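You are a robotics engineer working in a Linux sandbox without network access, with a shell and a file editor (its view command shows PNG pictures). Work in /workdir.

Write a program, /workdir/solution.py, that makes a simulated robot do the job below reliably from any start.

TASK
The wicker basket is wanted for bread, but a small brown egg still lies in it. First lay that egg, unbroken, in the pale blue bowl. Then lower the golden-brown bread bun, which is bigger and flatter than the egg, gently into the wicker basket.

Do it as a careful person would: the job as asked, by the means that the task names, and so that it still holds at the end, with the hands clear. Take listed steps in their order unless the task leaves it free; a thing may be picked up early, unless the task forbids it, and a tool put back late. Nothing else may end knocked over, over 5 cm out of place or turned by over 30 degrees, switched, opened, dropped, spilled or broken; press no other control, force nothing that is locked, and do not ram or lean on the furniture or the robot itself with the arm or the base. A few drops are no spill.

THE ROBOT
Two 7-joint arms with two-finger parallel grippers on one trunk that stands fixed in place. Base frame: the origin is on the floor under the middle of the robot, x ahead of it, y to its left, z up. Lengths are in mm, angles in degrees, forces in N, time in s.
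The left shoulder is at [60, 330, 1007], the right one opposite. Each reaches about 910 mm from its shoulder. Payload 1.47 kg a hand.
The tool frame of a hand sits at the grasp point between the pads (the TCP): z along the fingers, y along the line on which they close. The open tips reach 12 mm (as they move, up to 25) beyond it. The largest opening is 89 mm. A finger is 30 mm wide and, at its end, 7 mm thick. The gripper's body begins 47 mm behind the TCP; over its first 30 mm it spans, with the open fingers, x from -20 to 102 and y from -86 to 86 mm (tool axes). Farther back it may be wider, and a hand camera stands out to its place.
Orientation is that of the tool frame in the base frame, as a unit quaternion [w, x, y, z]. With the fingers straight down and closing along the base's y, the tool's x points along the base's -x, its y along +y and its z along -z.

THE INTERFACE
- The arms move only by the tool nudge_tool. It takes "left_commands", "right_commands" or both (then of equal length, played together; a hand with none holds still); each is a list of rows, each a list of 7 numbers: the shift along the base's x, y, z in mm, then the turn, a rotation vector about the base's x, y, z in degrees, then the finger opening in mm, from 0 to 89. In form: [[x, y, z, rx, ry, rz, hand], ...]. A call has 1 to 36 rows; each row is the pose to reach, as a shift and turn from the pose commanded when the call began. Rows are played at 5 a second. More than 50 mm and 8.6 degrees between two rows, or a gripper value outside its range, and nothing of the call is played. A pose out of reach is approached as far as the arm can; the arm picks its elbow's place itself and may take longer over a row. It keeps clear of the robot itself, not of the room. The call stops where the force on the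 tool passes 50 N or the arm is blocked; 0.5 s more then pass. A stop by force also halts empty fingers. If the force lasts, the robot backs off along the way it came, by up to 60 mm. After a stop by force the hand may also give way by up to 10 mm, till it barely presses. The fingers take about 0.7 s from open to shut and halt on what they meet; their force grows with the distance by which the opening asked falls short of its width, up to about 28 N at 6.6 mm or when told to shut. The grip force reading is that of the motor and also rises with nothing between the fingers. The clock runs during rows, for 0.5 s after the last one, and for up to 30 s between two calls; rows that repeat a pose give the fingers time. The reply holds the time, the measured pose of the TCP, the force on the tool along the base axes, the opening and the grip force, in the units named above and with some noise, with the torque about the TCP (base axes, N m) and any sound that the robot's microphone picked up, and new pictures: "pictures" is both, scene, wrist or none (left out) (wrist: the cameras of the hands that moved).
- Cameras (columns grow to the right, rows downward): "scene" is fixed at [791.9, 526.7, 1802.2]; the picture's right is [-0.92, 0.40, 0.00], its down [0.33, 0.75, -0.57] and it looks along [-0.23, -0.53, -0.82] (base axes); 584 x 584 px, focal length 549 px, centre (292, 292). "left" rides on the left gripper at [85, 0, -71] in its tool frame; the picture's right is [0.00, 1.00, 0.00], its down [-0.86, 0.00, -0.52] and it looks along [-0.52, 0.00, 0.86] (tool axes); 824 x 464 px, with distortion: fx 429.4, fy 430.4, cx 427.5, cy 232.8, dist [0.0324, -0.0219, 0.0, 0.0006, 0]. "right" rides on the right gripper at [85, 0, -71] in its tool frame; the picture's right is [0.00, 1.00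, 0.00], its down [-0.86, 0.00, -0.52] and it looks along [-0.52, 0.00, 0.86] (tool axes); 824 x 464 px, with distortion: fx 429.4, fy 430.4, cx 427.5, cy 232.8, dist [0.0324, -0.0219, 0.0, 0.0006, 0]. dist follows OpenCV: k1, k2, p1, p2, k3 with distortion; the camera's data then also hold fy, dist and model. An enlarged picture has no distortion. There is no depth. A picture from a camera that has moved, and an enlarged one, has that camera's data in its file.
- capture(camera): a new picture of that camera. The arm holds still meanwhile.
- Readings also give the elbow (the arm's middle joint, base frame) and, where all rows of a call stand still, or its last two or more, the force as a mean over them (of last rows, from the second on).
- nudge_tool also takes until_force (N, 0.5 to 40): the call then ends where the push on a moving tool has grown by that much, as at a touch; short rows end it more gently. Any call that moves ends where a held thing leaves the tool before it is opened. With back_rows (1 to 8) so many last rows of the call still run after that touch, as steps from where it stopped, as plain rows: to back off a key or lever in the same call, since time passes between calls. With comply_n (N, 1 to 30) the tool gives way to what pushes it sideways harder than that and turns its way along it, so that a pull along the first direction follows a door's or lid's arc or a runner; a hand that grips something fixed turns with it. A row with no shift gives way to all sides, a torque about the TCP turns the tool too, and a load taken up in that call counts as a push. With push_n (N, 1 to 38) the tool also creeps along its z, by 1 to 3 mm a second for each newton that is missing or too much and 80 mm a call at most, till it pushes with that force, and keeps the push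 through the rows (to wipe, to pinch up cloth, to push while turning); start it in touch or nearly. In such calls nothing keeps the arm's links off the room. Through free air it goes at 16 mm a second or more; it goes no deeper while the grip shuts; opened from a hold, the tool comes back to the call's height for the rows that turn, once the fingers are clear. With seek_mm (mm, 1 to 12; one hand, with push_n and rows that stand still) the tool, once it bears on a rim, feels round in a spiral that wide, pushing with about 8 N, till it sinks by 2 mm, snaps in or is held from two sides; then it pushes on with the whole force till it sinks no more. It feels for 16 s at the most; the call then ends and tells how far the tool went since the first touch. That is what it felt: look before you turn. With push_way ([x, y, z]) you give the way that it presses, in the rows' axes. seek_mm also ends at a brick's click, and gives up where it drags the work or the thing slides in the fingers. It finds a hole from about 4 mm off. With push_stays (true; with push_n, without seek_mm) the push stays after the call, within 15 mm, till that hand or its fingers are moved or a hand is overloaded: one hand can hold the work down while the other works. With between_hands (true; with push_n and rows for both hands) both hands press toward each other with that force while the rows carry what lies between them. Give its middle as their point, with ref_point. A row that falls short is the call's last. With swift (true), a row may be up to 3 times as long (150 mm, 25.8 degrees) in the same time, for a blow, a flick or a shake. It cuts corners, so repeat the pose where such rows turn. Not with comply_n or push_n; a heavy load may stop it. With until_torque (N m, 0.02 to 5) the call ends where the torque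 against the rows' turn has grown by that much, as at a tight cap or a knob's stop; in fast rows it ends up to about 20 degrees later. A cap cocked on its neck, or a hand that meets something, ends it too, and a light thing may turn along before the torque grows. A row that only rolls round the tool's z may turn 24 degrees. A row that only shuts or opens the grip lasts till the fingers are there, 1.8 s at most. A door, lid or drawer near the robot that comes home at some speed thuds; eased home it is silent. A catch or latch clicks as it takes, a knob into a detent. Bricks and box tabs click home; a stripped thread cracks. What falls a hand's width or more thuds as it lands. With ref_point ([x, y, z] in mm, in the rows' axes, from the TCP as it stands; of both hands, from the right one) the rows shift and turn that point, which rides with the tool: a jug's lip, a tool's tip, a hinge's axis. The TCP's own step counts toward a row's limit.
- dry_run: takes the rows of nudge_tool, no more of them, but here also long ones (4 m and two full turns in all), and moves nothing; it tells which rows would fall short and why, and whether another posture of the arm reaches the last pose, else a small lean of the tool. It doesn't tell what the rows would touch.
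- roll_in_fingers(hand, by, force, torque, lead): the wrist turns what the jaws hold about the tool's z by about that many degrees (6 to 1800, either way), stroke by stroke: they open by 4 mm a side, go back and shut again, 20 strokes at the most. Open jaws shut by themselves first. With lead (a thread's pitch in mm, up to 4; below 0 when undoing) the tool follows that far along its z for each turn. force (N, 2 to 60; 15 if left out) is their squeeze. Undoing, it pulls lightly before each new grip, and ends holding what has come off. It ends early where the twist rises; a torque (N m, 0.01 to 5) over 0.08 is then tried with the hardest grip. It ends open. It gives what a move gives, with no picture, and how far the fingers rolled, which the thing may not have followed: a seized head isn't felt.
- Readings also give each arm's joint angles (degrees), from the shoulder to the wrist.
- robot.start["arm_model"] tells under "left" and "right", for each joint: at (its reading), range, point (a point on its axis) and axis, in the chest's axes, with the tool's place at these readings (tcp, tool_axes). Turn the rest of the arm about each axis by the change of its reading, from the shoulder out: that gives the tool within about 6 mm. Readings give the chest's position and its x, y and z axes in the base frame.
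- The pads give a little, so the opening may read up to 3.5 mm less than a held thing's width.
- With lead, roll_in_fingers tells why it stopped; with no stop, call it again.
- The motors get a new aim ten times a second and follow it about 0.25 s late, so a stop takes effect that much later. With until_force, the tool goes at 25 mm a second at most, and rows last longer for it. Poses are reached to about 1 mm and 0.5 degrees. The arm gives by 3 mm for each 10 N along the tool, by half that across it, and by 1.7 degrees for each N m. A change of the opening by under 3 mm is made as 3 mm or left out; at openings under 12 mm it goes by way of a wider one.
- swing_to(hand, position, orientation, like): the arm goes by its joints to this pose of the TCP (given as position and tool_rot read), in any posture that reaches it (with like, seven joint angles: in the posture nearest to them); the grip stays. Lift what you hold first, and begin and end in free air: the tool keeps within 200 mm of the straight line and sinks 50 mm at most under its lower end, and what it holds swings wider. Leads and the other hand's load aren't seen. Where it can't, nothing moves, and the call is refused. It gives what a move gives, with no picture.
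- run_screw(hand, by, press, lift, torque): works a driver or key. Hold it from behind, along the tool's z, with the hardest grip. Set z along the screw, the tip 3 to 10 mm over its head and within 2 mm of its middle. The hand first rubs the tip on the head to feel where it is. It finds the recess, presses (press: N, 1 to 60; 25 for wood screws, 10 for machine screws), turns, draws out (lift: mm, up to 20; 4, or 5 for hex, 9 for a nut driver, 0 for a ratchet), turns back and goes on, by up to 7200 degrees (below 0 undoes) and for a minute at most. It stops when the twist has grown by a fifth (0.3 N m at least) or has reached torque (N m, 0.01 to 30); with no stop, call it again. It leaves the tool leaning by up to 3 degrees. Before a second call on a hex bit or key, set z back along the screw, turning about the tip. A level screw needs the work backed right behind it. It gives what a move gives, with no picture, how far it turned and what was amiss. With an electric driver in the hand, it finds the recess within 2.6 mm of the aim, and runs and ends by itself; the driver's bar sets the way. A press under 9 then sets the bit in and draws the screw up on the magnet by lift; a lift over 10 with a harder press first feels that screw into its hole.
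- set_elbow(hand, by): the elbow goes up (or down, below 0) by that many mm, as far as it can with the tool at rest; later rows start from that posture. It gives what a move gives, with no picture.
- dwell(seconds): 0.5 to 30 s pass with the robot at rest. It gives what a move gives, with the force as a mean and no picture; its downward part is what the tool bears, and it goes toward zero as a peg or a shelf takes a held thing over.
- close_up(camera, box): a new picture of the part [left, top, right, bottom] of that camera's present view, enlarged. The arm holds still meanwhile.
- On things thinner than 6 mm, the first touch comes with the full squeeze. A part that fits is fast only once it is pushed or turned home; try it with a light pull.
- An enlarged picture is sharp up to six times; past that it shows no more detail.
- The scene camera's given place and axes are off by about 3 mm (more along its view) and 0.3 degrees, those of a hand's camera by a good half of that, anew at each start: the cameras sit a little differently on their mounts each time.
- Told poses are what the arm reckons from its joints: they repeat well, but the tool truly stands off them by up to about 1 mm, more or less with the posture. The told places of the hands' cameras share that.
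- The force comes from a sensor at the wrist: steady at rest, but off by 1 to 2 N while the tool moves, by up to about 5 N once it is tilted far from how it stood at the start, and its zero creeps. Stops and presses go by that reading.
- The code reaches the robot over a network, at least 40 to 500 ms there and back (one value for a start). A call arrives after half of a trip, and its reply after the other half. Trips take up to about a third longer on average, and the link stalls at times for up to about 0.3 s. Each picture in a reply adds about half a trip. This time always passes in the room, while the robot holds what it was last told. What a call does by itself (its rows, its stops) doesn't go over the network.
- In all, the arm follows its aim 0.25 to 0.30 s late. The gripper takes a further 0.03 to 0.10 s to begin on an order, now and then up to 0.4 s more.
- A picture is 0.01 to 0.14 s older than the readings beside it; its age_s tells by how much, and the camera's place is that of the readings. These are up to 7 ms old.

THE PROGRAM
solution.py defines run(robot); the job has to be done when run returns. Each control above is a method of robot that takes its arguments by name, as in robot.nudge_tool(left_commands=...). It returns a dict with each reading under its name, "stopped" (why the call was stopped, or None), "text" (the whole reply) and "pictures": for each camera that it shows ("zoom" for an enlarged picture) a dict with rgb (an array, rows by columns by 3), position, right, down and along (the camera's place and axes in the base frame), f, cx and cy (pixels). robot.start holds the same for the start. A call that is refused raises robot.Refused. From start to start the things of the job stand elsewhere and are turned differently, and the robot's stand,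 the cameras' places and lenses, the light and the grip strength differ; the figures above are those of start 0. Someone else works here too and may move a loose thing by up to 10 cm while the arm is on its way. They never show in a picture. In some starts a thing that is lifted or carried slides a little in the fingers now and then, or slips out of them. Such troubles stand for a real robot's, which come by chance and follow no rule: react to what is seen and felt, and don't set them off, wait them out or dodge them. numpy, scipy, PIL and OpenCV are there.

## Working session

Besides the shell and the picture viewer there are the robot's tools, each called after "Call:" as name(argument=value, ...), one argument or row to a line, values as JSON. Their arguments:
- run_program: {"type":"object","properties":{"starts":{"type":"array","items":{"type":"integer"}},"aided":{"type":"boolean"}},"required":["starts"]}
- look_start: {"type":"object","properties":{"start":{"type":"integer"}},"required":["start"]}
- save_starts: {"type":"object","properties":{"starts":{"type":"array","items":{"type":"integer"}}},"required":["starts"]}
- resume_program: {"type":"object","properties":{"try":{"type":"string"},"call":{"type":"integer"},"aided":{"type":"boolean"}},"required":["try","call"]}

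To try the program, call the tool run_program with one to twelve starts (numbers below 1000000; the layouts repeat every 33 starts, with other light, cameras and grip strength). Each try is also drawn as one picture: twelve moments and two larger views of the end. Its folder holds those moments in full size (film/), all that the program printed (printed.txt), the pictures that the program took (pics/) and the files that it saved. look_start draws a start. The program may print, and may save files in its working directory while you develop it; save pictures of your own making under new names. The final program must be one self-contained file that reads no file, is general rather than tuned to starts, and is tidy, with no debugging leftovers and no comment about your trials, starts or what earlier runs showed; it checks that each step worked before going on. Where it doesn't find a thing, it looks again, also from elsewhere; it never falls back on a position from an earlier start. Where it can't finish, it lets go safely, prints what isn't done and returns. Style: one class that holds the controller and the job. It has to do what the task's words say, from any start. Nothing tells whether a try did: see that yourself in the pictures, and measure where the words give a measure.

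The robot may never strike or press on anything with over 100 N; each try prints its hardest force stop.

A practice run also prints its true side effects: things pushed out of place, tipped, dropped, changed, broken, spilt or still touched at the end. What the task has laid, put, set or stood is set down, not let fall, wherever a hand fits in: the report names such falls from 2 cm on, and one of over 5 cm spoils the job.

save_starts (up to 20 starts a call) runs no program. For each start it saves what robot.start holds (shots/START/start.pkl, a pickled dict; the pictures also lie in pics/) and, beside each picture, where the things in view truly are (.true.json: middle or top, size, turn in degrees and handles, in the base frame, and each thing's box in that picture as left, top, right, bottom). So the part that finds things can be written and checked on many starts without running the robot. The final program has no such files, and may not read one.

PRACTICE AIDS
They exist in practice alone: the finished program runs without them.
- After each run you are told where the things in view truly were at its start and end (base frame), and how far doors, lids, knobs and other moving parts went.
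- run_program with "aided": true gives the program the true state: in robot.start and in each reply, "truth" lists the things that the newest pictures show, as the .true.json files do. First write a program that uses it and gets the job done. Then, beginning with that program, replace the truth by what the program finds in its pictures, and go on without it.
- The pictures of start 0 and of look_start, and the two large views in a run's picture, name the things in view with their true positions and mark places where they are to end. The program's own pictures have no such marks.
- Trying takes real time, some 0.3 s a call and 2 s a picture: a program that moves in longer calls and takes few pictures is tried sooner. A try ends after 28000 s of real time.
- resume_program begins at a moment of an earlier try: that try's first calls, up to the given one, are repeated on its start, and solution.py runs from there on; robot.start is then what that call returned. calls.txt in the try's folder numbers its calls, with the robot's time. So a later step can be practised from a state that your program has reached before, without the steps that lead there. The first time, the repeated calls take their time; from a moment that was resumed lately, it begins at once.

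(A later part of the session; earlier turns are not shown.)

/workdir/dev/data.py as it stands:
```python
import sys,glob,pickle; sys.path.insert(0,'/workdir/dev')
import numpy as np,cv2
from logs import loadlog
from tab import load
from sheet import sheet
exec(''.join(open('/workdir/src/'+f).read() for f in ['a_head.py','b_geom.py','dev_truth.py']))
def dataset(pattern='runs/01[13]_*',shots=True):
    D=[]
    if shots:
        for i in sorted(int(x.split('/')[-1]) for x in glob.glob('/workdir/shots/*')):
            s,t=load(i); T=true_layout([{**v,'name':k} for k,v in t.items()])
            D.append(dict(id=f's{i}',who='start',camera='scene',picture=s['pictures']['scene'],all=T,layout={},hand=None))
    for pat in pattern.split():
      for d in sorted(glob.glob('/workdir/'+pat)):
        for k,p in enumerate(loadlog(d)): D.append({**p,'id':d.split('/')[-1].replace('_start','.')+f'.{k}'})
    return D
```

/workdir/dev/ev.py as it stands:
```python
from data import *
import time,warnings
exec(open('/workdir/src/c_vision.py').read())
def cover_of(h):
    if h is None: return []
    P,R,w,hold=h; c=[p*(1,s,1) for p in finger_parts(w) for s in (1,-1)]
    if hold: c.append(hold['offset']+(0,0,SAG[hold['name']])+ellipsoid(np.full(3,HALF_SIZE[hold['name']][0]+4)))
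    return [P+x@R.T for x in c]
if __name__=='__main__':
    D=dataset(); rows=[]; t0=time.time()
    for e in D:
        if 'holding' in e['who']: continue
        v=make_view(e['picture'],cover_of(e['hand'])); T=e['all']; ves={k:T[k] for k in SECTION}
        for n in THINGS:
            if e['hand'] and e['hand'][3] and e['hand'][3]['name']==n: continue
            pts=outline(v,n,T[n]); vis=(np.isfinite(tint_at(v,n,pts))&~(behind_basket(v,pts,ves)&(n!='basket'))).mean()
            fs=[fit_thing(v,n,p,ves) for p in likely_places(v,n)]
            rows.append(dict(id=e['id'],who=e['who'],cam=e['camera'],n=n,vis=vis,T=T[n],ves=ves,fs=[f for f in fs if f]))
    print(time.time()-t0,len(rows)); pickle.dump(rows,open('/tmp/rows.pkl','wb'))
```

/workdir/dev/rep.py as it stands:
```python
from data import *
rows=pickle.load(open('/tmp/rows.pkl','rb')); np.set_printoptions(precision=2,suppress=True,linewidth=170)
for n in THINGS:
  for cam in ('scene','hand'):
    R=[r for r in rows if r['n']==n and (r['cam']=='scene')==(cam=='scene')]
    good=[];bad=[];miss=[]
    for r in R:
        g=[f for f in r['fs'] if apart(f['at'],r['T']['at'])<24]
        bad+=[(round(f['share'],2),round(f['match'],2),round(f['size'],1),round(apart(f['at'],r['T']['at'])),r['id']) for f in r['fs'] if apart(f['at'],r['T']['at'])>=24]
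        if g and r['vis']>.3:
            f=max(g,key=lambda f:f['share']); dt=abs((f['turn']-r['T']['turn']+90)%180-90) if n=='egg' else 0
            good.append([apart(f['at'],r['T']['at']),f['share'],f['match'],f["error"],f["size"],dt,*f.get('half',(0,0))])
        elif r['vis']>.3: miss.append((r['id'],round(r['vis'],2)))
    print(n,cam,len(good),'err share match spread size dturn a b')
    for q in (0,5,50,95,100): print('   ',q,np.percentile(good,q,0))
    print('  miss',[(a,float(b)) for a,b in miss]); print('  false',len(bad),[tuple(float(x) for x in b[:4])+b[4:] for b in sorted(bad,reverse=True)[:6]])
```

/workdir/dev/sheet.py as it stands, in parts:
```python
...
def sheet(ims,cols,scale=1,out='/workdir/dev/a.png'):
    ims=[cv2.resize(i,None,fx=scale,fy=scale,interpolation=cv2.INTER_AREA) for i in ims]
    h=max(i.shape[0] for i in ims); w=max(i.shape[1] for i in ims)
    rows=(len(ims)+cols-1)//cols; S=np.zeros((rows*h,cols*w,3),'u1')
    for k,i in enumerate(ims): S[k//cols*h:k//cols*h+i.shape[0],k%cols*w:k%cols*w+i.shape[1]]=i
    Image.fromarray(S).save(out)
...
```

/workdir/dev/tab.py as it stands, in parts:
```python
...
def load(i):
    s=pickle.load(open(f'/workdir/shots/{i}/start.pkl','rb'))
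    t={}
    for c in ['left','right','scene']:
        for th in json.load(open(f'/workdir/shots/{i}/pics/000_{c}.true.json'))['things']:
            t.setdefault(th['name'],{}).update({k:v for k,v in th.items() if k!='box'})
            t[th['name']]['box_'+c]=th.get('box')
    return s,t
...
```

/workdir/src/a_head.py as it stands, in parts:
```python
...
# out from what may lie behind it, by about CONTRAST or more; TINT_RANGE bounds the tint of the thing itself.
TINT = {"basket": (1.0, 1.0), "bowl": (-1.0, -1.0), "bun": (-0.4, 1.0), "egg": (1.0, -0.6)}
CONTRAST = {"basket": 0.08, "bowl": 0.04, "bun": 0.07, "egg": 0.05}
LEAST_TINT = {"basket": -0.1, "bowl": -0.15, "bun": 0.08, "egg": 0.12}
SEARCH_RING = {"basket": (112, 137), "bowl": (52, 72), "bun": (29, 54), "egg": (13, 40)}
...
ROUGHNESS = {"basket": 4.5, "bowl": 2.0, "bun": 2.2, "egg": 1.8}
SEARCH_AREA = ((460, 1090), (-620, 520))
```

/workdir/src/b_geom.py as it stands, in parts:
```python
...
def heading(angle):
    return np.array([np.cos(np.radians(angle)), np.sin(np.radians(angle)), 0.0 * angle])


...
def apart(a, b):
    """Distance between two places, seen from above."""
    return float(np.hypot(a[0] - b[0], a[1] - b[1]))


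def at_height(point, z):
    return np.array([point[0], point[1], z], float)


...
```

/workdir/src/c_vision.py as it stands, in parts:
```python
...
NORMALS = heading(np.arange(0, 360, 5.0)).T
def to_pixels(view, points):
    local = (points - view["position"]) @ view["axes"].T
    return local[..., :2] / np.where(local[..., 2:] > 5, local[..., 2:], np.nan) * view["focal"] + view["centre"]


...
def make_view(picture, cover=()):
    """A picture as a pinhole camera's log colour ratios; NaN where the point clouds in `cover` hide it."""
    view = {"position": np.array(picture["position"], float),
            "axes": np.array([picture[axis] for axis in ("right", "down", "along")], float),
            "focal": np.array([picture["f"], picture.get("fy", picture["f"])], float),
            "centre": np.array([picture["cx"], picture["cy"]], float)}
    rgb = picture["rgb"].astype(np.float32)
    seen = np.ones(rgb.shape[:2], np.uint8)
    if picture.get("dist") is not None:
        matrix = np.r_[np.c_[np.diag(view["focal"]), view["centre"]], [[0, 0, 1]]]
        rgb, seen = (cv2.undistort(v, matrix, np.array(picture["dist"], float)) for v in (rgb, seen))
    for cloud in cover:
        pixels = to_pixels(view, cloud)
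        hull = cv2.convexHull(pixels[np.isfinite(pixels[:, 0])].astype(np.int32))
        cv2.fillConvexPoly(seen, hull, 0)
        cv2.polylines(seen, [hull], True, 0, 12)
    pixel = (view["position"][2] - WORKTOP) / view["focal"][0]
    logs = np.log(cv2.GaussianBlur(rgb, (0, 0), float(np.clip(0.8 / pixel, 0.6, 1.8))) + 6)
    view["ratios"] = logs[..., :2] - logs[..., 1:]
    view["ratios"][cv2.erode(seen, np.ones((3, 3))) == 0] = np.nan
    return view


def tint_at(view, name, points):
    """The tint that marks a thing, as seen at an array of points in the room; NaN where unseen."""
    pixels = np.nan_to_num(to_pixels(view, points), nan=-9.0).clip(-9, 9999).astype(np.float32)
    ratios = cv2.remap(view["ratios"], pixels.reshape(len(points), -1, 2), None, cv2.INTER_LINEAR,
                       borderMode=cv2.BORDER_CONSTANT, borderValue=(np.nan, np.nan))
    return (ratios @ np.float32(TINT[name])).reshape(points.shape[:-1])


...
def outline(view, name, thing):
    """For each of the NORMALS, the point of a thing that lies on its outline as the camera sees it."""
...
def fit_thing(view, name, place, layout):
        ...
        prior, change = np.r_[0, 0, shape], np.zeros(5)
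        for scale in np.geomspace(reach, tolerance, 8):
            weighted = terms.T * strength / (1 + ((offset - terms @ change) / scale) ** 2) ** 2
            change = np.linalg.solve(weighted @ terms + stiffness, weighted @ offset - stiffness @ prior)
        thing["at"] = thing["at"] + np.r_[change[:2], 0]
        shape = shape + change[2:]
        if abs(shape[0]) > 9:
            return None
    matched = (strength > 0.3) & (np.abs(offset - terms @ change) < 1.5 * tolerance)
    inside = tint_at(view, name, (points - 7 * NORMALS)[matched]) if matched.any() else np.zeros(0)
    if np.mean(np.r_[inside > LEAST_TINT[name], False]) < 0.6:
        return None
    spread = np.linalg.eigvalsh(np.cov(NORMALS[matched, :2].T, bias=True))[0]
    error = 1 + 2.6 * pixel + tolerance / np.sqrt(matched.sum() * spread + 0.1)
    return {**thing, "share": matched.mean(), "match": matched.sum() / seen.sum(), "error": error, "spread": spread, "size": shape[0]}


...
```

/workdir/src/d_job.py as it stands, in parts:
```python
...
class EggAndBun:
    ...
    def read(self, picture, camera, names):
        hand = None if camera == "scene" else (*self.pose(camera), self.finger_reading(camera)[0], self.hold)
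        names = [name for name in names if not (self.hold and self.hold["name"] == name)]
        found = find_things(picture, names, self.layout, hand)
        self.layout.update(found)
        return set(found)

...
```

View /workdir/dev/a.png

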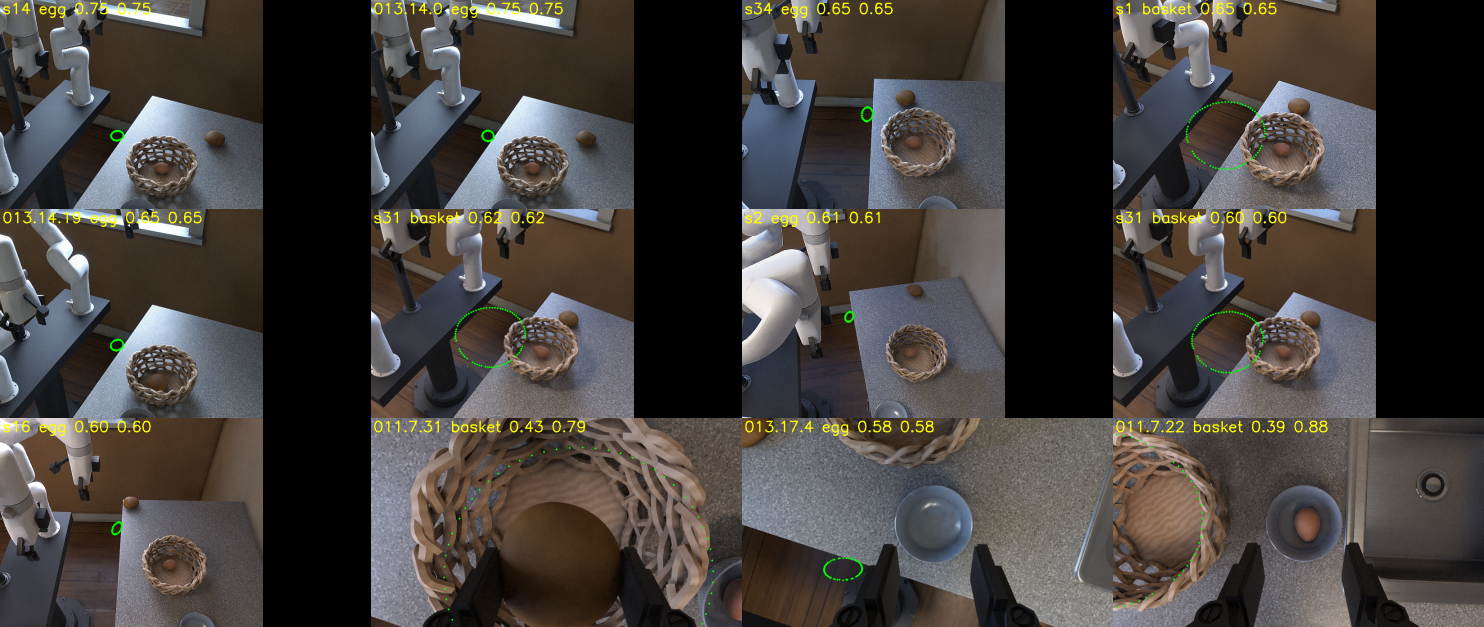

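```bash
cd /workdir; python - <<'E'
p='src/c_vision.py'; s=open(p).read()
a=s.index('    matched = (strength > 0.3)'); b=s.index('    spread = np.linalg')
s=s[:a]+'''    bands = (terms @ change)[:, None] + tolerance * np.array([-3.5, -2.5, -1.5, 1.5, 2.5, 3.5])
    inside, outside = tint_at(view, name, points[:, None] + bands[..., None] * NORMALS[:, None]).reshape(-1, 2, 3).mean(2).T
    matched = (strength > 0.3) & (np.abs(offset - terms @ change) < 1.5 * tolerance)
    matched &= ~(inside < np.fmax(outside + 0.5 * CONTRAST[name], LEAST_TINT[name]))
    footing = 0.6 * SEARCH_RING[name][0]
    if matched.sum() < 10 or not all(low + footing < v < high - footing for v, (low, high) in zip(thing["at"], SEARCH_AREA)):
        return None
'''+s[b:]
open(p,'w').write(s)
p='src/a_head.py'; s=open(p).read()
s=s.replace("SEARCH_AREA = ((460, 1090), (-620, 520))","SEARCH_AREA = ((465, 1120), (-620, 520))")
open(p,'w').write(s)
E
cat > dev/show.py <<'E'
from ev import *
rows=pickle.load(open('/tmp/rows.pkl','rb'))
B=sorted([(f['share']*f['match'],r['id'],r['n'],i,k) for i,r in enumerate(rows) for k,f in enumerate(r['fs']) if apart(f['at'],r['T']['at'])>24],reverse=True)[:4]
W=[]
for i,r in enumerate(rows):
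    if r['vis']>.8:
        g=[(f['share']*f['match'],k) for k,f in enumerate(r['fs']) if apart(f['at'],r['T']['at'])<24]
        sc,k=max(g,default=(0,None)); W.append((sc,r['id'],r['n'],i,k))
W=sorted(W,key=lambda w:w[0])[:12]
D={e['id']:e for e in dataset()}; ims=[]
for sc,k,n,i,j in B+W:
    e=D[k]; v=make_view(e['picture'],cover_of(e['hand'])); im=e['picture']['rgb'].copy(); f=rows[i]['fs'][j] if j is not None else {**rows[i]['T'],'share':0,'match':0}
    U=to_pixels(v,outline(v,n,f)); c=np.nanmean(U,0); r=max(np.nanmax(np.abs(U-c))*1.5,40); z=150/r
    im=cv2.warpAffine(im,np.array([[z,0,150-c[0]*z],[0,z,150-c[1]*z]]),(300,300),flags=cv2.INTER_CUBIC)
    for u in (U[::2]-c)*z+150:
        if np.isfinite(u).all(): cv2.circle(im,tuple(u.round().astype(int).tolist()),1,(0,255,0),-1)
    cv2.putText(im,f"{k} {n} {f['share']:.2f} {f['match']:.2f}",(3,18),0,.55,(255,255,0),2); ims.append(im)
sheet(ims,4,1)
E
cd dev; python ev.py; python rep.py | grep -v "^    \(50\|95\|100\) " | cut -c1-230; python show.py
```

```text
55.65227484703064 1150
basket scene 69 err share match spread size dturn a b
    0 [ 1.04  0.67  0.67  5.39 -0.61  0.    0.    0.  ]
    5 [ 1.33  0.76  0.76  5.76 -0.07  0.    0.    0.  ]
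  miss []
  false 52 [(0.42, 0.42, 0.1, 58.0, 's17'), (0.38, 0.38, -0.8, 38.0, 's39'), (0.36, 0.36, 0.3, 97.0, 's27'), (0.36, 0.36, 0.1, 59.0, '013.17.0'), (0.36, 0.36, -0.4, 64.0, 's13'), (0.36, 0.36, -0.6, 70.0, 's28')]
basket hand 124 err share match spread size dturn a b
    0 [ 1.12  0.19  0.59  4.26 -0.35  0.    0.    0.  ]
    5 [ 1.67  0.22  0.77  4.27 -0.14  0.    0.    0.  ]
  miss [('011.7.24', 0.44)]
  false 180 [(0.4, 0.58, 0.4, 57.0, '011.0.26'), (0.39, 0.61, -0.1, 61.0, '013.10.18'), (0.38, 0.55, 0.1, 60.0, '011.7.34'), (0.38, 0.5, 0.3, 60.0, '011.7.33'), (0.36, 0.9, 0.2, 25.0, '011.7.24'), (0.36, 0.41, -0.3, 38.0, '013.20.
bowl scene 67 err share match spread size dturn a b
    0 [ 0.75  0.6   0.6   4.51 -1.51  0.    0.    0.  ]
    5 [ 1.2   0.7   0.71  4.82 -0.56  0.    0.    0.  ]
  miss [('013.14.19', 1.0), ('013.15.19', 1.0)]
  false 95 [(0.44, 0.44, -0.0, 45.0, '011.7.0'), (0.44, 0.44, -0.2, 49.0, 's9'), (0.42, 0.42, -0.0, 43.0, 's7'), (0.4, 0.4, 0.1, 308.0, 's12'), (0.4, 0.4, -0.1, 28.0, '013.15.0'), (0.4, 0.4, -0.3, 44.0, '011.7.36')]
bowl hand 112 err share match spread size dturn a b
    0 [ 0.2   0.14  0.42  2.79 -0.58  0.    0.    0.  ]
    5 [ 0.98  0.32  0.7   2.91 -0.21  0.    0.    0.  ]
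  miss [('011.7.3', 0.31), ('011.7.6', 0.32), ('011.7.9', 0.35), ('013.17.10', 1.0), ('013.17.21', 0.36), ('013.20.10', 0.33)]
  false 144 [(0.33, 0.62, -0.1, 48.0, '011.7.9'), (0.32, 0.32, -0.0, 36.0, '013.19.11'), (0.31, 0.69, -0.1, 50.0, '011.7.8'), (0.31, 0.34, -0.8, 695.0, '013.28.15'), (0.29, 0.68, -0.0, 49.0, '011.7.5'), (0.29, 0.45, -0.1, 51.0, '0
bun scene 69 err share match spread size dturn a b
    0 [ 0.85  0.43  0.55  4.9  -3.8   0.   37.66 32.27]
    5 [ 1.54  0.68  0.7   5.37 -2.56  0.   39.25 36.34]
  miss []
  false 43 [(0.42, 0.5, 1.0, 401.0, '013.32.0'), (0.4, 0.62, -0.0, 387.0, '013.32.0'), (0.4, 0.49, 2.0, 567.0, '013.32.19'), (0.39, 0.39, -0.6, 155.0, 's7'), (0.38, 0.38, 0.3, 268.0, 's26'), (0.38, 0.38, 0.2, 151.0, '011.7.0')]
bun hand 116 err share match spread size dturn a b
    0 [ 0.54  0.26  0.72  2.42 -1.65  0.   39.49 36.53]
    5 [ 0.79  0.32  0.82  2.46 -1.09  0.   40.24 37.32]
  miss [('013.18.3', 0.43)]
  false 180 [(0.5, 0.5, -1.7, 496.0, '013.20.5'), (0.47, 0.47, 3.9, 454.0, '013.3.5'), (0.43, 0.43, -1.9, 153.0, '013.18.9'), (0.4, 0.54, -0.7, 41.0, '013.17.23'), (0.4, 0.4, -1.0, 172.0, '013.17.12'), (0.39, 0.39, -0.8, 189.0, '0
egg scene 69 err share match spread size dturn a b
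    0 [ 0.74  0.42  0.83  5.19 -2.57  0.03 26.75 17.41]
    5 [ 1.45  0.62  0.92  5.36 -1.19  0.4  27.19 20.24]
  miss []
  false 23 [(0.47, 0.47, -0.7, 227.0, 's36'), (0.42, 0.42, 0.3, 319.0, 's15'), (0.39, 0.39, 4.0, 231.0, 's31'), (0.39, 0.39, 2.2, 319.0, '013.15.0'), (0.38, 0.38, 1.3, 239.0, 's13'), (0.36, 0.36, -0.1, 494.0, '013.15.19')]
egg hand 119 err share match spread size dturn a b
    0 [ 0.6   0.17  0.5   2.39 -1.27  0.01 25.28 18.58]
    5 [ 1.15  0.46  0.96  2.4  -0.72  0.98 26.58 20.63]
  miss []
  false 79 [(0.54, 0.54, 3.0, 678.0, '013.12.10'), (0.43, 0.44, 0.6, 704.0, '013.19.12'), (0.42, 0.51, 1.5, 703.0, '013.19.16'), (0.42, 0.42, 1.1, 205.0, '011.7.17'), (0.38, 0.51, -0.7, 729.0, '011.0.18'), (0.36, 0.36, 1.9, 685.0,
```

View /workdir/dev/a.png

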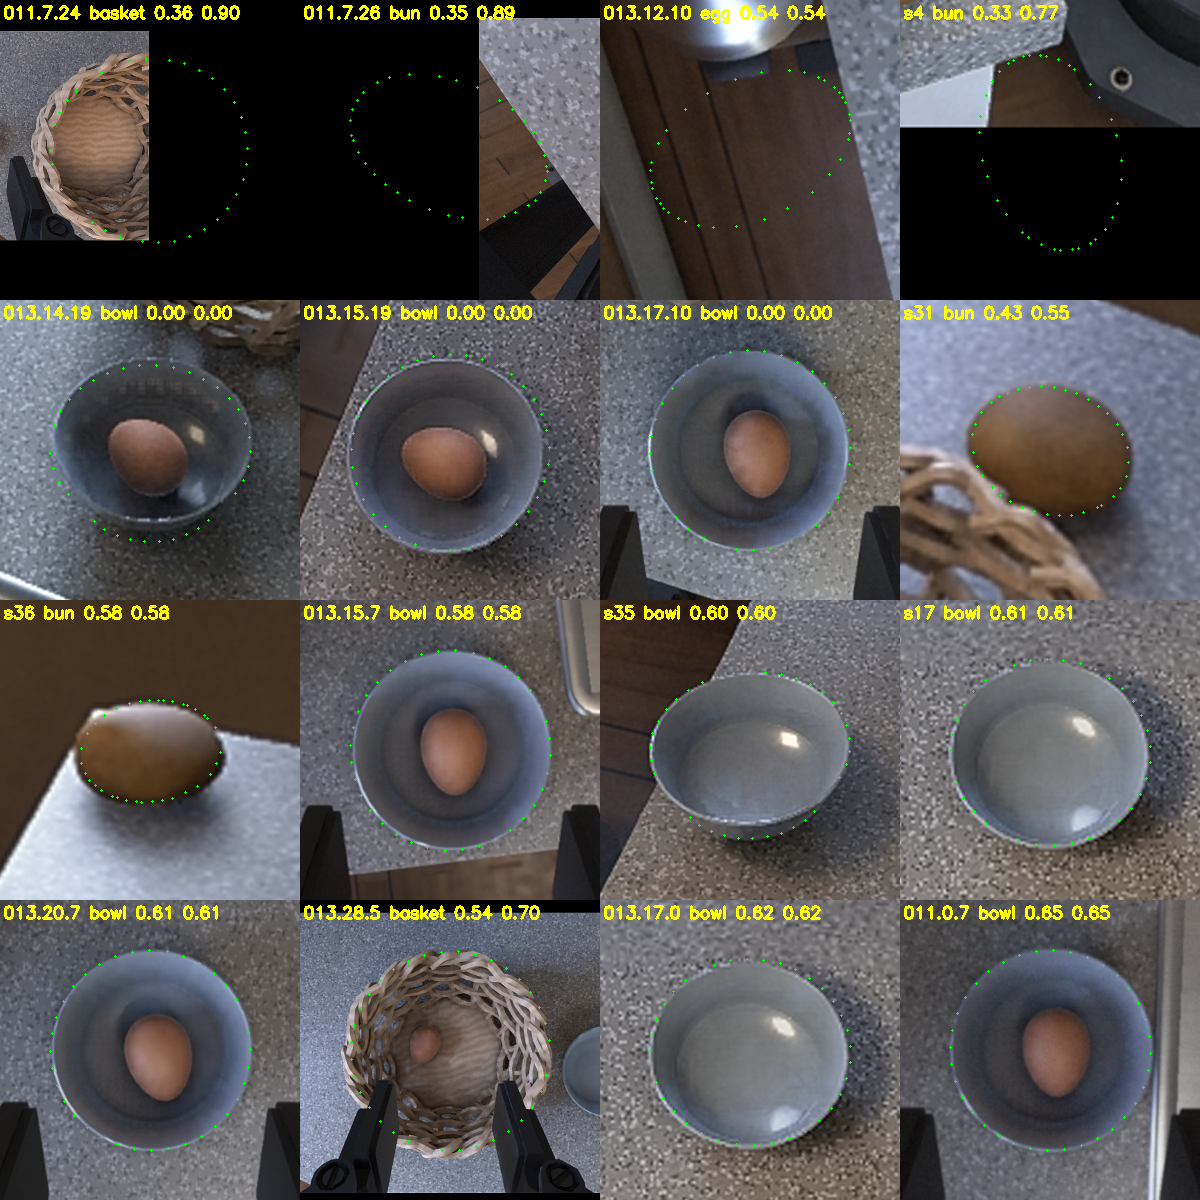

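```bash
cd /workdir; python - <<'E'
p='src/c_vision.py'; s=open(p).read()
a=s.index('    logs = np.log('); b=s.index('    return view\n')
s=s[:a]+'''    blur = float(np.clip(0.8 / pixel, 0.6, 1.8))
    logs = np.log(cv2.GaussianBlur(rgb, (0, 0), blur) + 6)
    light = logs.mean(2)
    grain = np.abs(light - cv2.GaussianBlur(light, (0, 0), 1.5 * blur))
    grain = np.log(cv2.GaussianBlur(cv2.medianBlur(grain, 5), (0, 0), blur) + 0.002)
    view["cues"] = np.dstack([logs[..., :2] - logs[..., 1:], np.clip(grain - np.median(grain), -1.5, 0.2)])
    view["cues"][cv2.erode(seen, np.ones((3, 3))) == 0] = np.nan
'''+s[b:]
s=s.replace('''    ratios = cv2.remap(view["ratios"],''','''    cues = cv2.remap(view["cues"],''').replace('''                       borderMode=cv2.BORDER_CONSTANT, borderValue=(np.nan, np.nan))
    return (ratios @''','''                     borderMode=cv2.BORDER_CONSTANT, borderValue=(np.nan,) * 3)
    return (cues @''')
open(p,'w').write(s)
p='src/a_head.py'; s=open(p).read()
s=s.replace('''TINT = {"basket": (1.0, 1.0), "bowl": (-1.0, -1.0), "bun": (-0.4, 1.0), "egg": (1.0, -0.6)}''','''TINT = {"basket": (1.0, 1.0, 0.0), "bowl": (-1.0, -1.0, -0.1), "bun": (-0.4, 1.0, -0.02), "egg": (1.0, -0.6, 0.0)}''')
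s=s.replace('''"bowl": 0.04, "bun": 0.07''','''"bowl": 0.05, "bun": 0.07''')
open(p,'w').write(s)
E
cd dev; python ev.py; python rep.py | grep -v "^    \(50\|95\) " | cut -c1-230; python show.py
```

```text
55.21883535385132 1150
basket scene 69 err share match spread size dturn a b
    0 [ 1.04  0.67  0.67  5.39 -0.61  0.    0.    0.  ]
    5 [ 1.33  0.76  0.76  5.76 -0.07  0.    0.    0.  ]
    100 [18.98  1.    1.    7.21  4.51  0.    0.    0.  ]
  miss []
  false 52 [(0.42, 0.42, 0.1, 58.0, 's17'), (0.38, 0.38, -0.8, 38.0, 's39'), (0.36, 0.36, 0.3, 97.0, 's27'), (0.36, 0.36, 0.1, 59.0, '013.17.0'), (0.36, 0.36, -0.4, 64.0, 's13'), (0.36, 0.36, -0.6, 70.0, 's28')]
basket hand 124 err share match spread size dturn a b
    0 [ 1.12  0.19  0.59  4.26 -0.35  0.    0.    0.  ]
    5 [ 1.67  0.22  0.77  4.27 -0.14  0.    0.    0.  ]
    100 [12.05  0.97  1.   14.65  2.56  0.    0.    0.  ]
  miss [('011.7.24', 0.44)]
  false 180 [(0.4, 0.58, 0.4, 57.0, '011.0.26'), (0.39, 0.61, -0.1, 61.0, '013.10.18'), (0.38, 0.55, 0.1, 60.0, '011.7.34'), (0.38, 0.5, 0.3, 60.0, '011.7.33'), (0.36, 0.9, 0.2, 25.0, '011.7.24'), (0.36, 0.41, -0.3, 38.0, '013.20.
bowl scene 69 err share match spread size dturn a b
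    0 [ 0.95  0.44  0.44  4.53 -2.27  0.    0.    0.  ]
    5 [ 2.    0.67  0.67  4.91 -1.43  0.    0.    0.  ]
    100 [16.88  1.    1.    7.24  0.78  0.    0.    0.  ]
  miss []
  false 103 [(0.51, 0.51, -0.1, 196.0, 's22'), (0.4, 0.4, 0.9, 220.0, 's0'), (0.4, 0.4, 0.1, 120.0, '013.15.19'), (0.39, 0.39, 0.5, 283.0, '013.12.19'), (0.39, 0.39, -0.1, 322.0, 's18'), (0.38, 0.38, 0.8, 218.0, '011.0.27')]
bowl hand 113 err share match spread size dturn a b
    0 [ 0.27  0.18  0.46  2.79 -1.84  0.    0.    0.  ]
    5 [ 1.05  0.31  0.65  2.88 -1.26  0.    0.    0.  ]
    100 [11.55  1.    1.    8.59  1.25  0.    0.    0.  ]
  miss [('011.7.3', 0.31), ('011.7.6', 0.32), ('011.7.9', 0.35), ('013.17.22', 0.36), ('013.20.10', 0.33)]
  false 238 [(0.43, 0.5, -0.0, 481.0, '011.0.10'), (0.36, 0.42, 0.0, 476.0, '011.0.9'), (0.35, 0.42, -0.1, 549.0, '013.19.6'), (0.35, 0.38, -0.7, 695.0, '013.28.15'), (0.33, 0.44, -0.0, 606.0, '013.15.9'), (0.33, 0.38, 0.0, 583.0,
bun scene 69 err share match spread size dturn a b
    0 [ 0.82  0.46  0.57  4.9  -4.9   0.   37.65 31.24]
    5 [ 1.55  0.67  0.7   5.37 -2.76  0.   39.23 36.31]
    100 [18.92  1.    1.    7.88  0.62  0.   44.29 39.71]
  miss []
  false 47 [(0.43, 0.43, -0.5, 154.0, 's7'), (0.42, 0.51, 2.1, 567.0, '013.32.19'), (0.42, 0.5, 0.9, 401.0, '013.32.0'), (0.38, 0.38, -0.1, 264.0, 's26'), (0.38, 0.38, -0.6, 408.0, '011.7.36'), (0.36, 0.81, -0.7, 143.0, 's4')]
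bun hand 117 err share match spread size dturn a b
    0 [ 0.63  0.14  0.34  2.42 -1.74  0.   38.83 36.39]
    5 [ 0.77  0.31  0.81  2.46 -1.16  0.   40.16 37.51]
    100 [ 5.08  1.    1.   10.03  1.08  0.   43.22 40.02]
  miss []
  false 189 [(0.51, 0.51, 4.6, 455.0, '013.3.5'), (0.46, 0.46, -1.0, 173.0, '013.17.12'), (0.46, 0.46, -2.0, 153.0, '013.18.9'), (0.44, 0.44, -1.6, 496.0, '013.20.5'), (0.4, 0.51, 0.7, 155.0, '013.3.9'), (0.4, 0.4, 2.0, 422.0, '01
egg scene 69 err share match spread size dturn a b
    0 [ 0.74  0.42  0.83  5.19 -2.57  0.03 26.75 17.41]
    5 [ 1.45  0.62  0.92  5.36 -1.19  0.4  27.19 20.24]
    100 [17.95  1.    1.    7.27  1.94 39.46 30.42 24.81]
  miss []
  false 23 [(0.47, 0.47, -0.7, 227.0, 's36'), (0.42, 0.42, 0.3, 319.0, 's15'), (0.39, 0.39, 4.0, 231.0, 's31'), (0.39, 0.39, 2.2, 319.0, '013.15.0'), (0.38, 0.38, 1.3, 239.0, 's13'), (0.36, 0.36, -0.1, 494.0, '013.15.19')]
egg hand 119 err share match spread size dturn a b
    0 [ 0.6   0.17  0.5   2.39 -1.27  0.01 25.28 18.58]
    5 [ 1.15  0.46  0.96  2.4  -0.72  0.98 26.58 20.63]
    100 [ 8.62  1.    1.    9.88  0.78 31.91 31.14 24.66]
  miss []
  false 79 [(0.54, 0.54, 3.0, 678.0, '013.12.10'), (0.43, 0.44, 0.6, 704.0, '013.19.12'), (0.42, 0.51, 1.5, 703.0, '013.19.16'), (0.42, 0.42, 1.1, 205.0, '011.7.17'), (0.38, 0.51, -0.7, 729.0, '011.0.18'), (0.36, 0.36, 1.9, 685.0,
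```

View /workdir/dev/a.png

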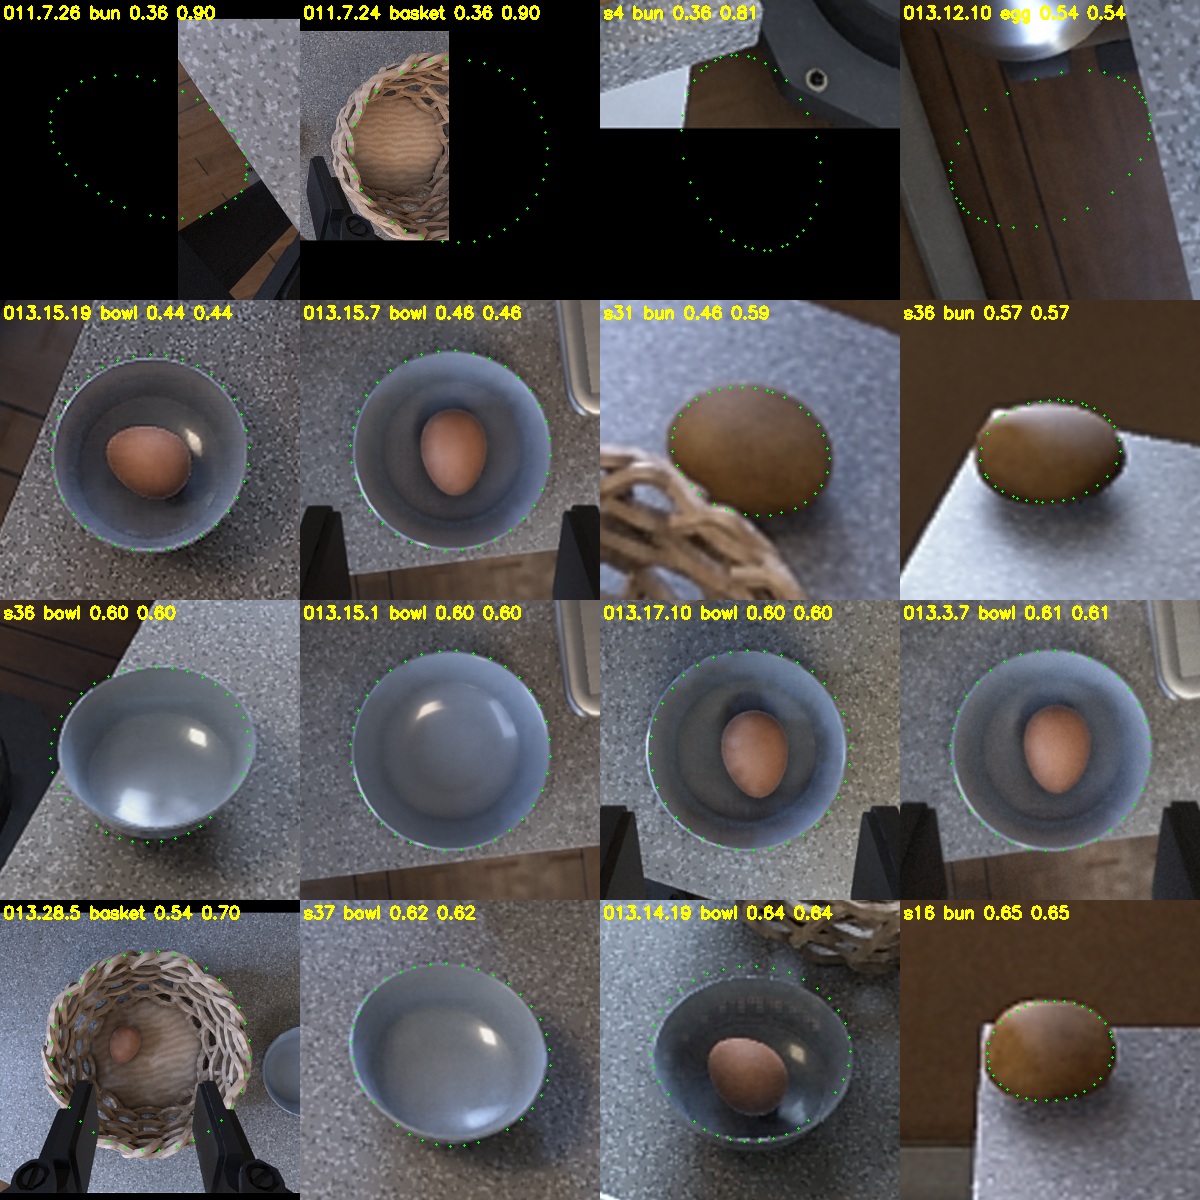

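```bash
cd /workdir/dev; cat > pol.py <<'E'
from ev import *
rows=pickle.load(open('/tmp/rows.pkl','rb')); D={e['id']:e for e in dataset()}; ims=[]
cm=lambda x,a,b: cv2.applyColorMap(np.clip((np.nan_to_num(x)-a)/(b-a)*255,0,255).astype('u1'),cv2.COLORMAP_TURBO)[...,::-1]
for k in sys.argv[1:]:
    r=[r for r in rows if r['id']==k and r['n']=='bowl'][0]; f=max([f for f in r['fs'] if apart(f['at'],r['T']['at'])<24],key=lambda f:f['share'])
    e=D[k]; v=make_view(e['picture'],cover_of(e['hand']))
    P=at_height(f['at'],957)+heading(np.arange(0,360,1.)).T[None]*np.arange(35,85,.5)[:,None,None]
    U=to_pixels(v,P).astype('f4'); c=cv2.remap(v['cues'],U,None,1); w=c[...,0]+c[...,1]; m=np.nanmedian(w)
    ims+=[cv2.remap(e['picture']['rgb'],U,None,1),cm(-w+m,-.2,.2),cm(-c[...,2],-.3,1.5),cm(-w+m-.1*c[...,2],-.2,.3)]
sheet(ims,4,1)
E
python pol.py 013.15.1 013.15.7 013.17.10 013.3.7 013.15.19 013.14.19 s36 s37 s17 013.18.1
```

```text
(no output)
```

View /workdir/dev/a.png

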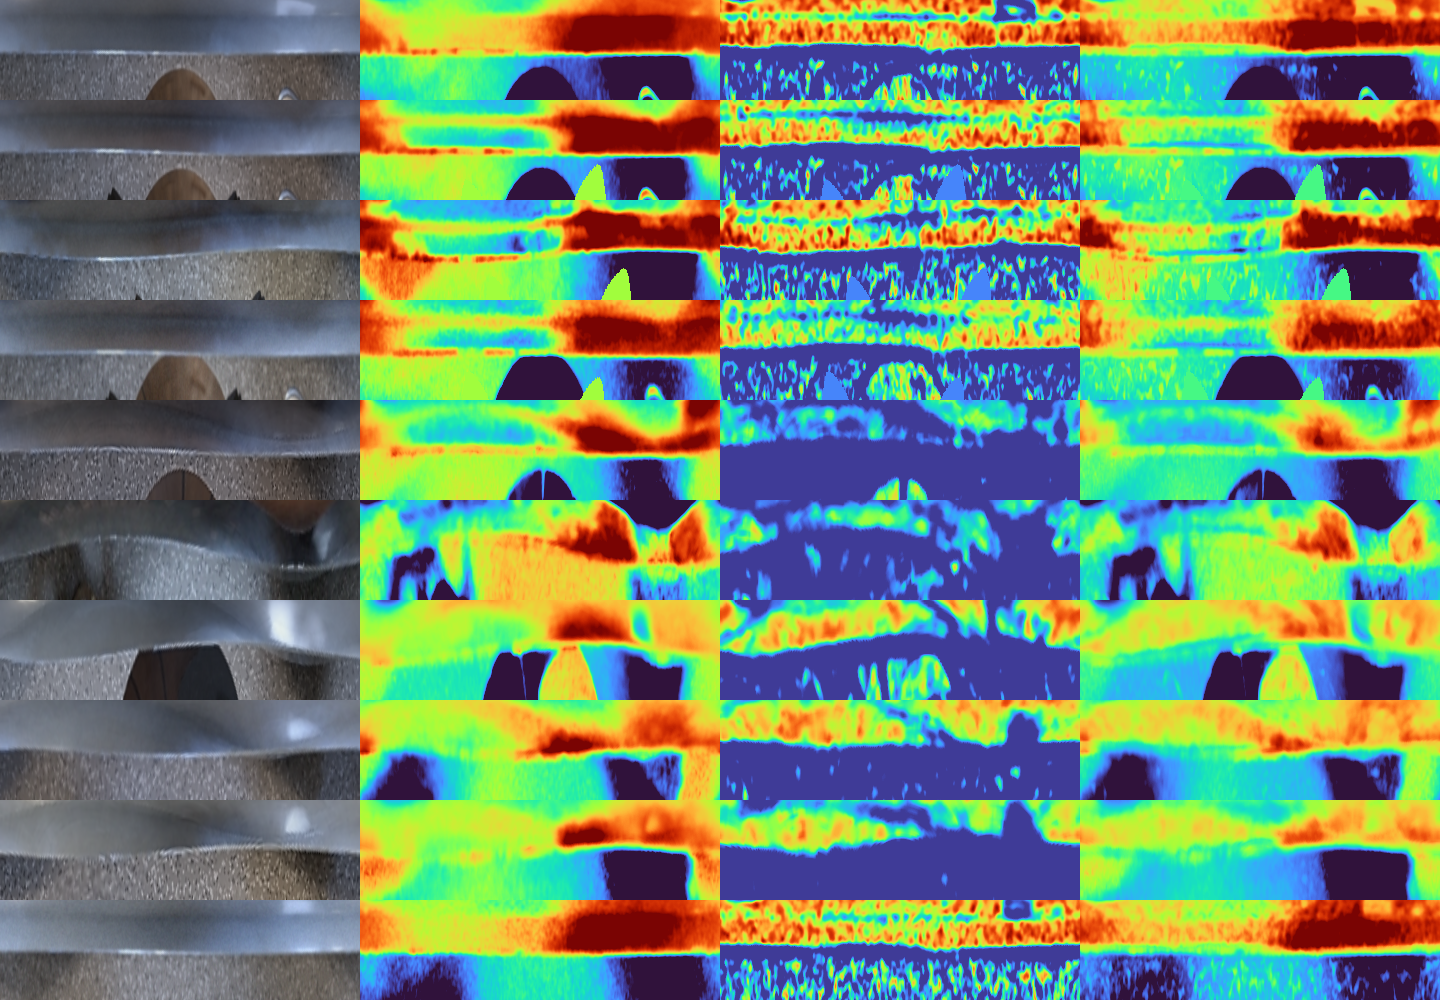

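```bash
cd /workdir; python - <<'E'
p='src/c_vision.py'; s=open(p).read()
s=s.replace('''    grain = np.log(cv2.GaussianBlur(cv2.medianBlur(grain, 5), (0, 0), blur) + 0.002)
''','''    disc = cv2.getStructuringElement(cv2.MORPH_ELLIPSE, (2 * round(2.4 + 2.4 * blur) + 1,) * 2)
    grain = np.log(cv2.erode(cv2.GaussianBlur(grain, (0, 0), 0.6 + blur), disc) + 0.001)
''')
open(p,'w').write(s)
E
cd dev; python ev.py; python rep.py | grep -A7 "^b[ou]" | grep -v "^    \(95\) " | cut -c1-230;  python pol.py 013.15.1 013.15.7 013.17.10 013.3.7 013.15.19 013.14.19 s36 s37 s17 013.18.1
```

```text
51.329901695251465 1150
bowl scene 68 err share match spread size dturn a b
    0 [ 0.39  0.65  0.65  4.52 -1.74  0.    0.    0.  ]
    5 [ 1.13  0.78  0.83  4.8  -0.95  0.    0.    0.  ]
    50 [ 6.08  0.93  0.96  6.3  -0.25  0.    0.    0.  ]
    100 [16.92  1.    1.    7.26  0.78  0.    0.    0.  ]
  miss [('013.15.19', 1.0)]
  false 91 [(0.39, 0.39, 0.4, 121.0, '013.15.19'), (0.38, 0.38, 0.5, 261.0, 's12'), (0.38, 0.38, -0.3, 188.0, '013.12.19'), (0.35, 0.35, 0.1, 46.0, 's9'), (0.35, 0.35, -0.1, 202.0, '011.0.0'), (0.33, 0.33, 0.8, 604.0, 's31')]
bowl hand 116 err share match spread size dturn a b
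    0 [ 0.23  0.15  0.52  2.8  -0.97  0.    0.    0.  ]
    5 [ 0.98  0.29  0.71  2.89 -0.52  0.    0.    0.  ]
    50 [ 2.59  0.69  0.98  3.61 -0.01  0.    0.    0.  ]
    100 [14.39  1.    1.    7.67  1.01  0.    0.    0.  ]
  miss [('011.7.6', 0.32), ('013.20.10', 0.33)]
  false 218 [(0.42, 0.42, 0.8, 214.0, '013.28.14'), (0.36, 0.39, -0.7, 695.0, '013.28.15'), (0.35, 0.41, -0.2, 483.0, '011.0.10'), (0.33, 0.65, 0.0, 48.0, '011.7.3'), (0.33, 0.44, 0.0, 595.0, '011.0.3'), (0.33, 0.33, -0.4, 751.0, 
bun scene 69 err share match spread size dturn a b
    0 [ 0.9   0.5   0.57  4.9  -3.84  0.   37.56 32.26]
    5 [ 1.49  0.68  0.7   5.37 -2.75  0.   39.2  36.28]
    50 [ 6.36  1.    1.    5.92 -0.68  0.   41.05 37.96]
    100 [18.85  1.    1.    7.88  0.6   0.   44.27 39.7 ]
  miss []
  false 46 [(0.46, 0.55, 1.1, 400.0, '013.32.0'), (0.46, 0.46, -0.5, 155.0, 's7'), (0.38, 0.84, -0.8, 144.0, 's4'), (0.38, 0.47, 2.0, 567.0, '013.32.19'), (0.38, 0.46, 1.8, 401.0, 's32'), (0.38, 0.38, -0.1, 375.0, '013.3.19')]
bun hand 117 err share match spread size dturn a b
    0 [ 0.62  0.15  0.37  2.42 -1.68  0.   39.26 36.54]
    5 [ 0.76  0.29  0.82  2.46 -1.09  0.   40.26 37.34]
    50 [ 2.1   0.94  1.    3.87 -0.35  0.   41.47 38.3 ]
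    100 [ 4.87  1.    1.    9.88  1.07  0.   43.36 40.04]
  miss []
  false 178 [(0.47, 0.47, 4.4, 455.0, '013.3.5'), (0.46, 0.46, -1.7, 153.0, '013.18.9'), (0.44, 0.44, -1.7, 496.0, '013.20.5'), (0.43, 0.43, -3.7, 476.0, '013.3.6'), (0.42, 0.42, -0.6, 189.0, '013.17.12'), (0.4, 0.4, -0.3, 114.0, Traceback (most recent call last):
  File "/workdir/dev/pol.py", line 5, in <module>
    r=[r for r in rows if r['id']==k and r['n']=='bowl'][0]; f=max([f for f in r['fs'] if apart(f['at'],r['T']['at'])<24],key=lambda f:f['share'])
                                                               ~~~^^^^^^^^^^^^^^^^^^^^^^^^^^^^^^^^^^^^^^^^^^^^^^^^^^^^^^^^^^^^^^^^^^^^^^^^^^^^^^^^
ValueError: max() iterable argument is empty
```

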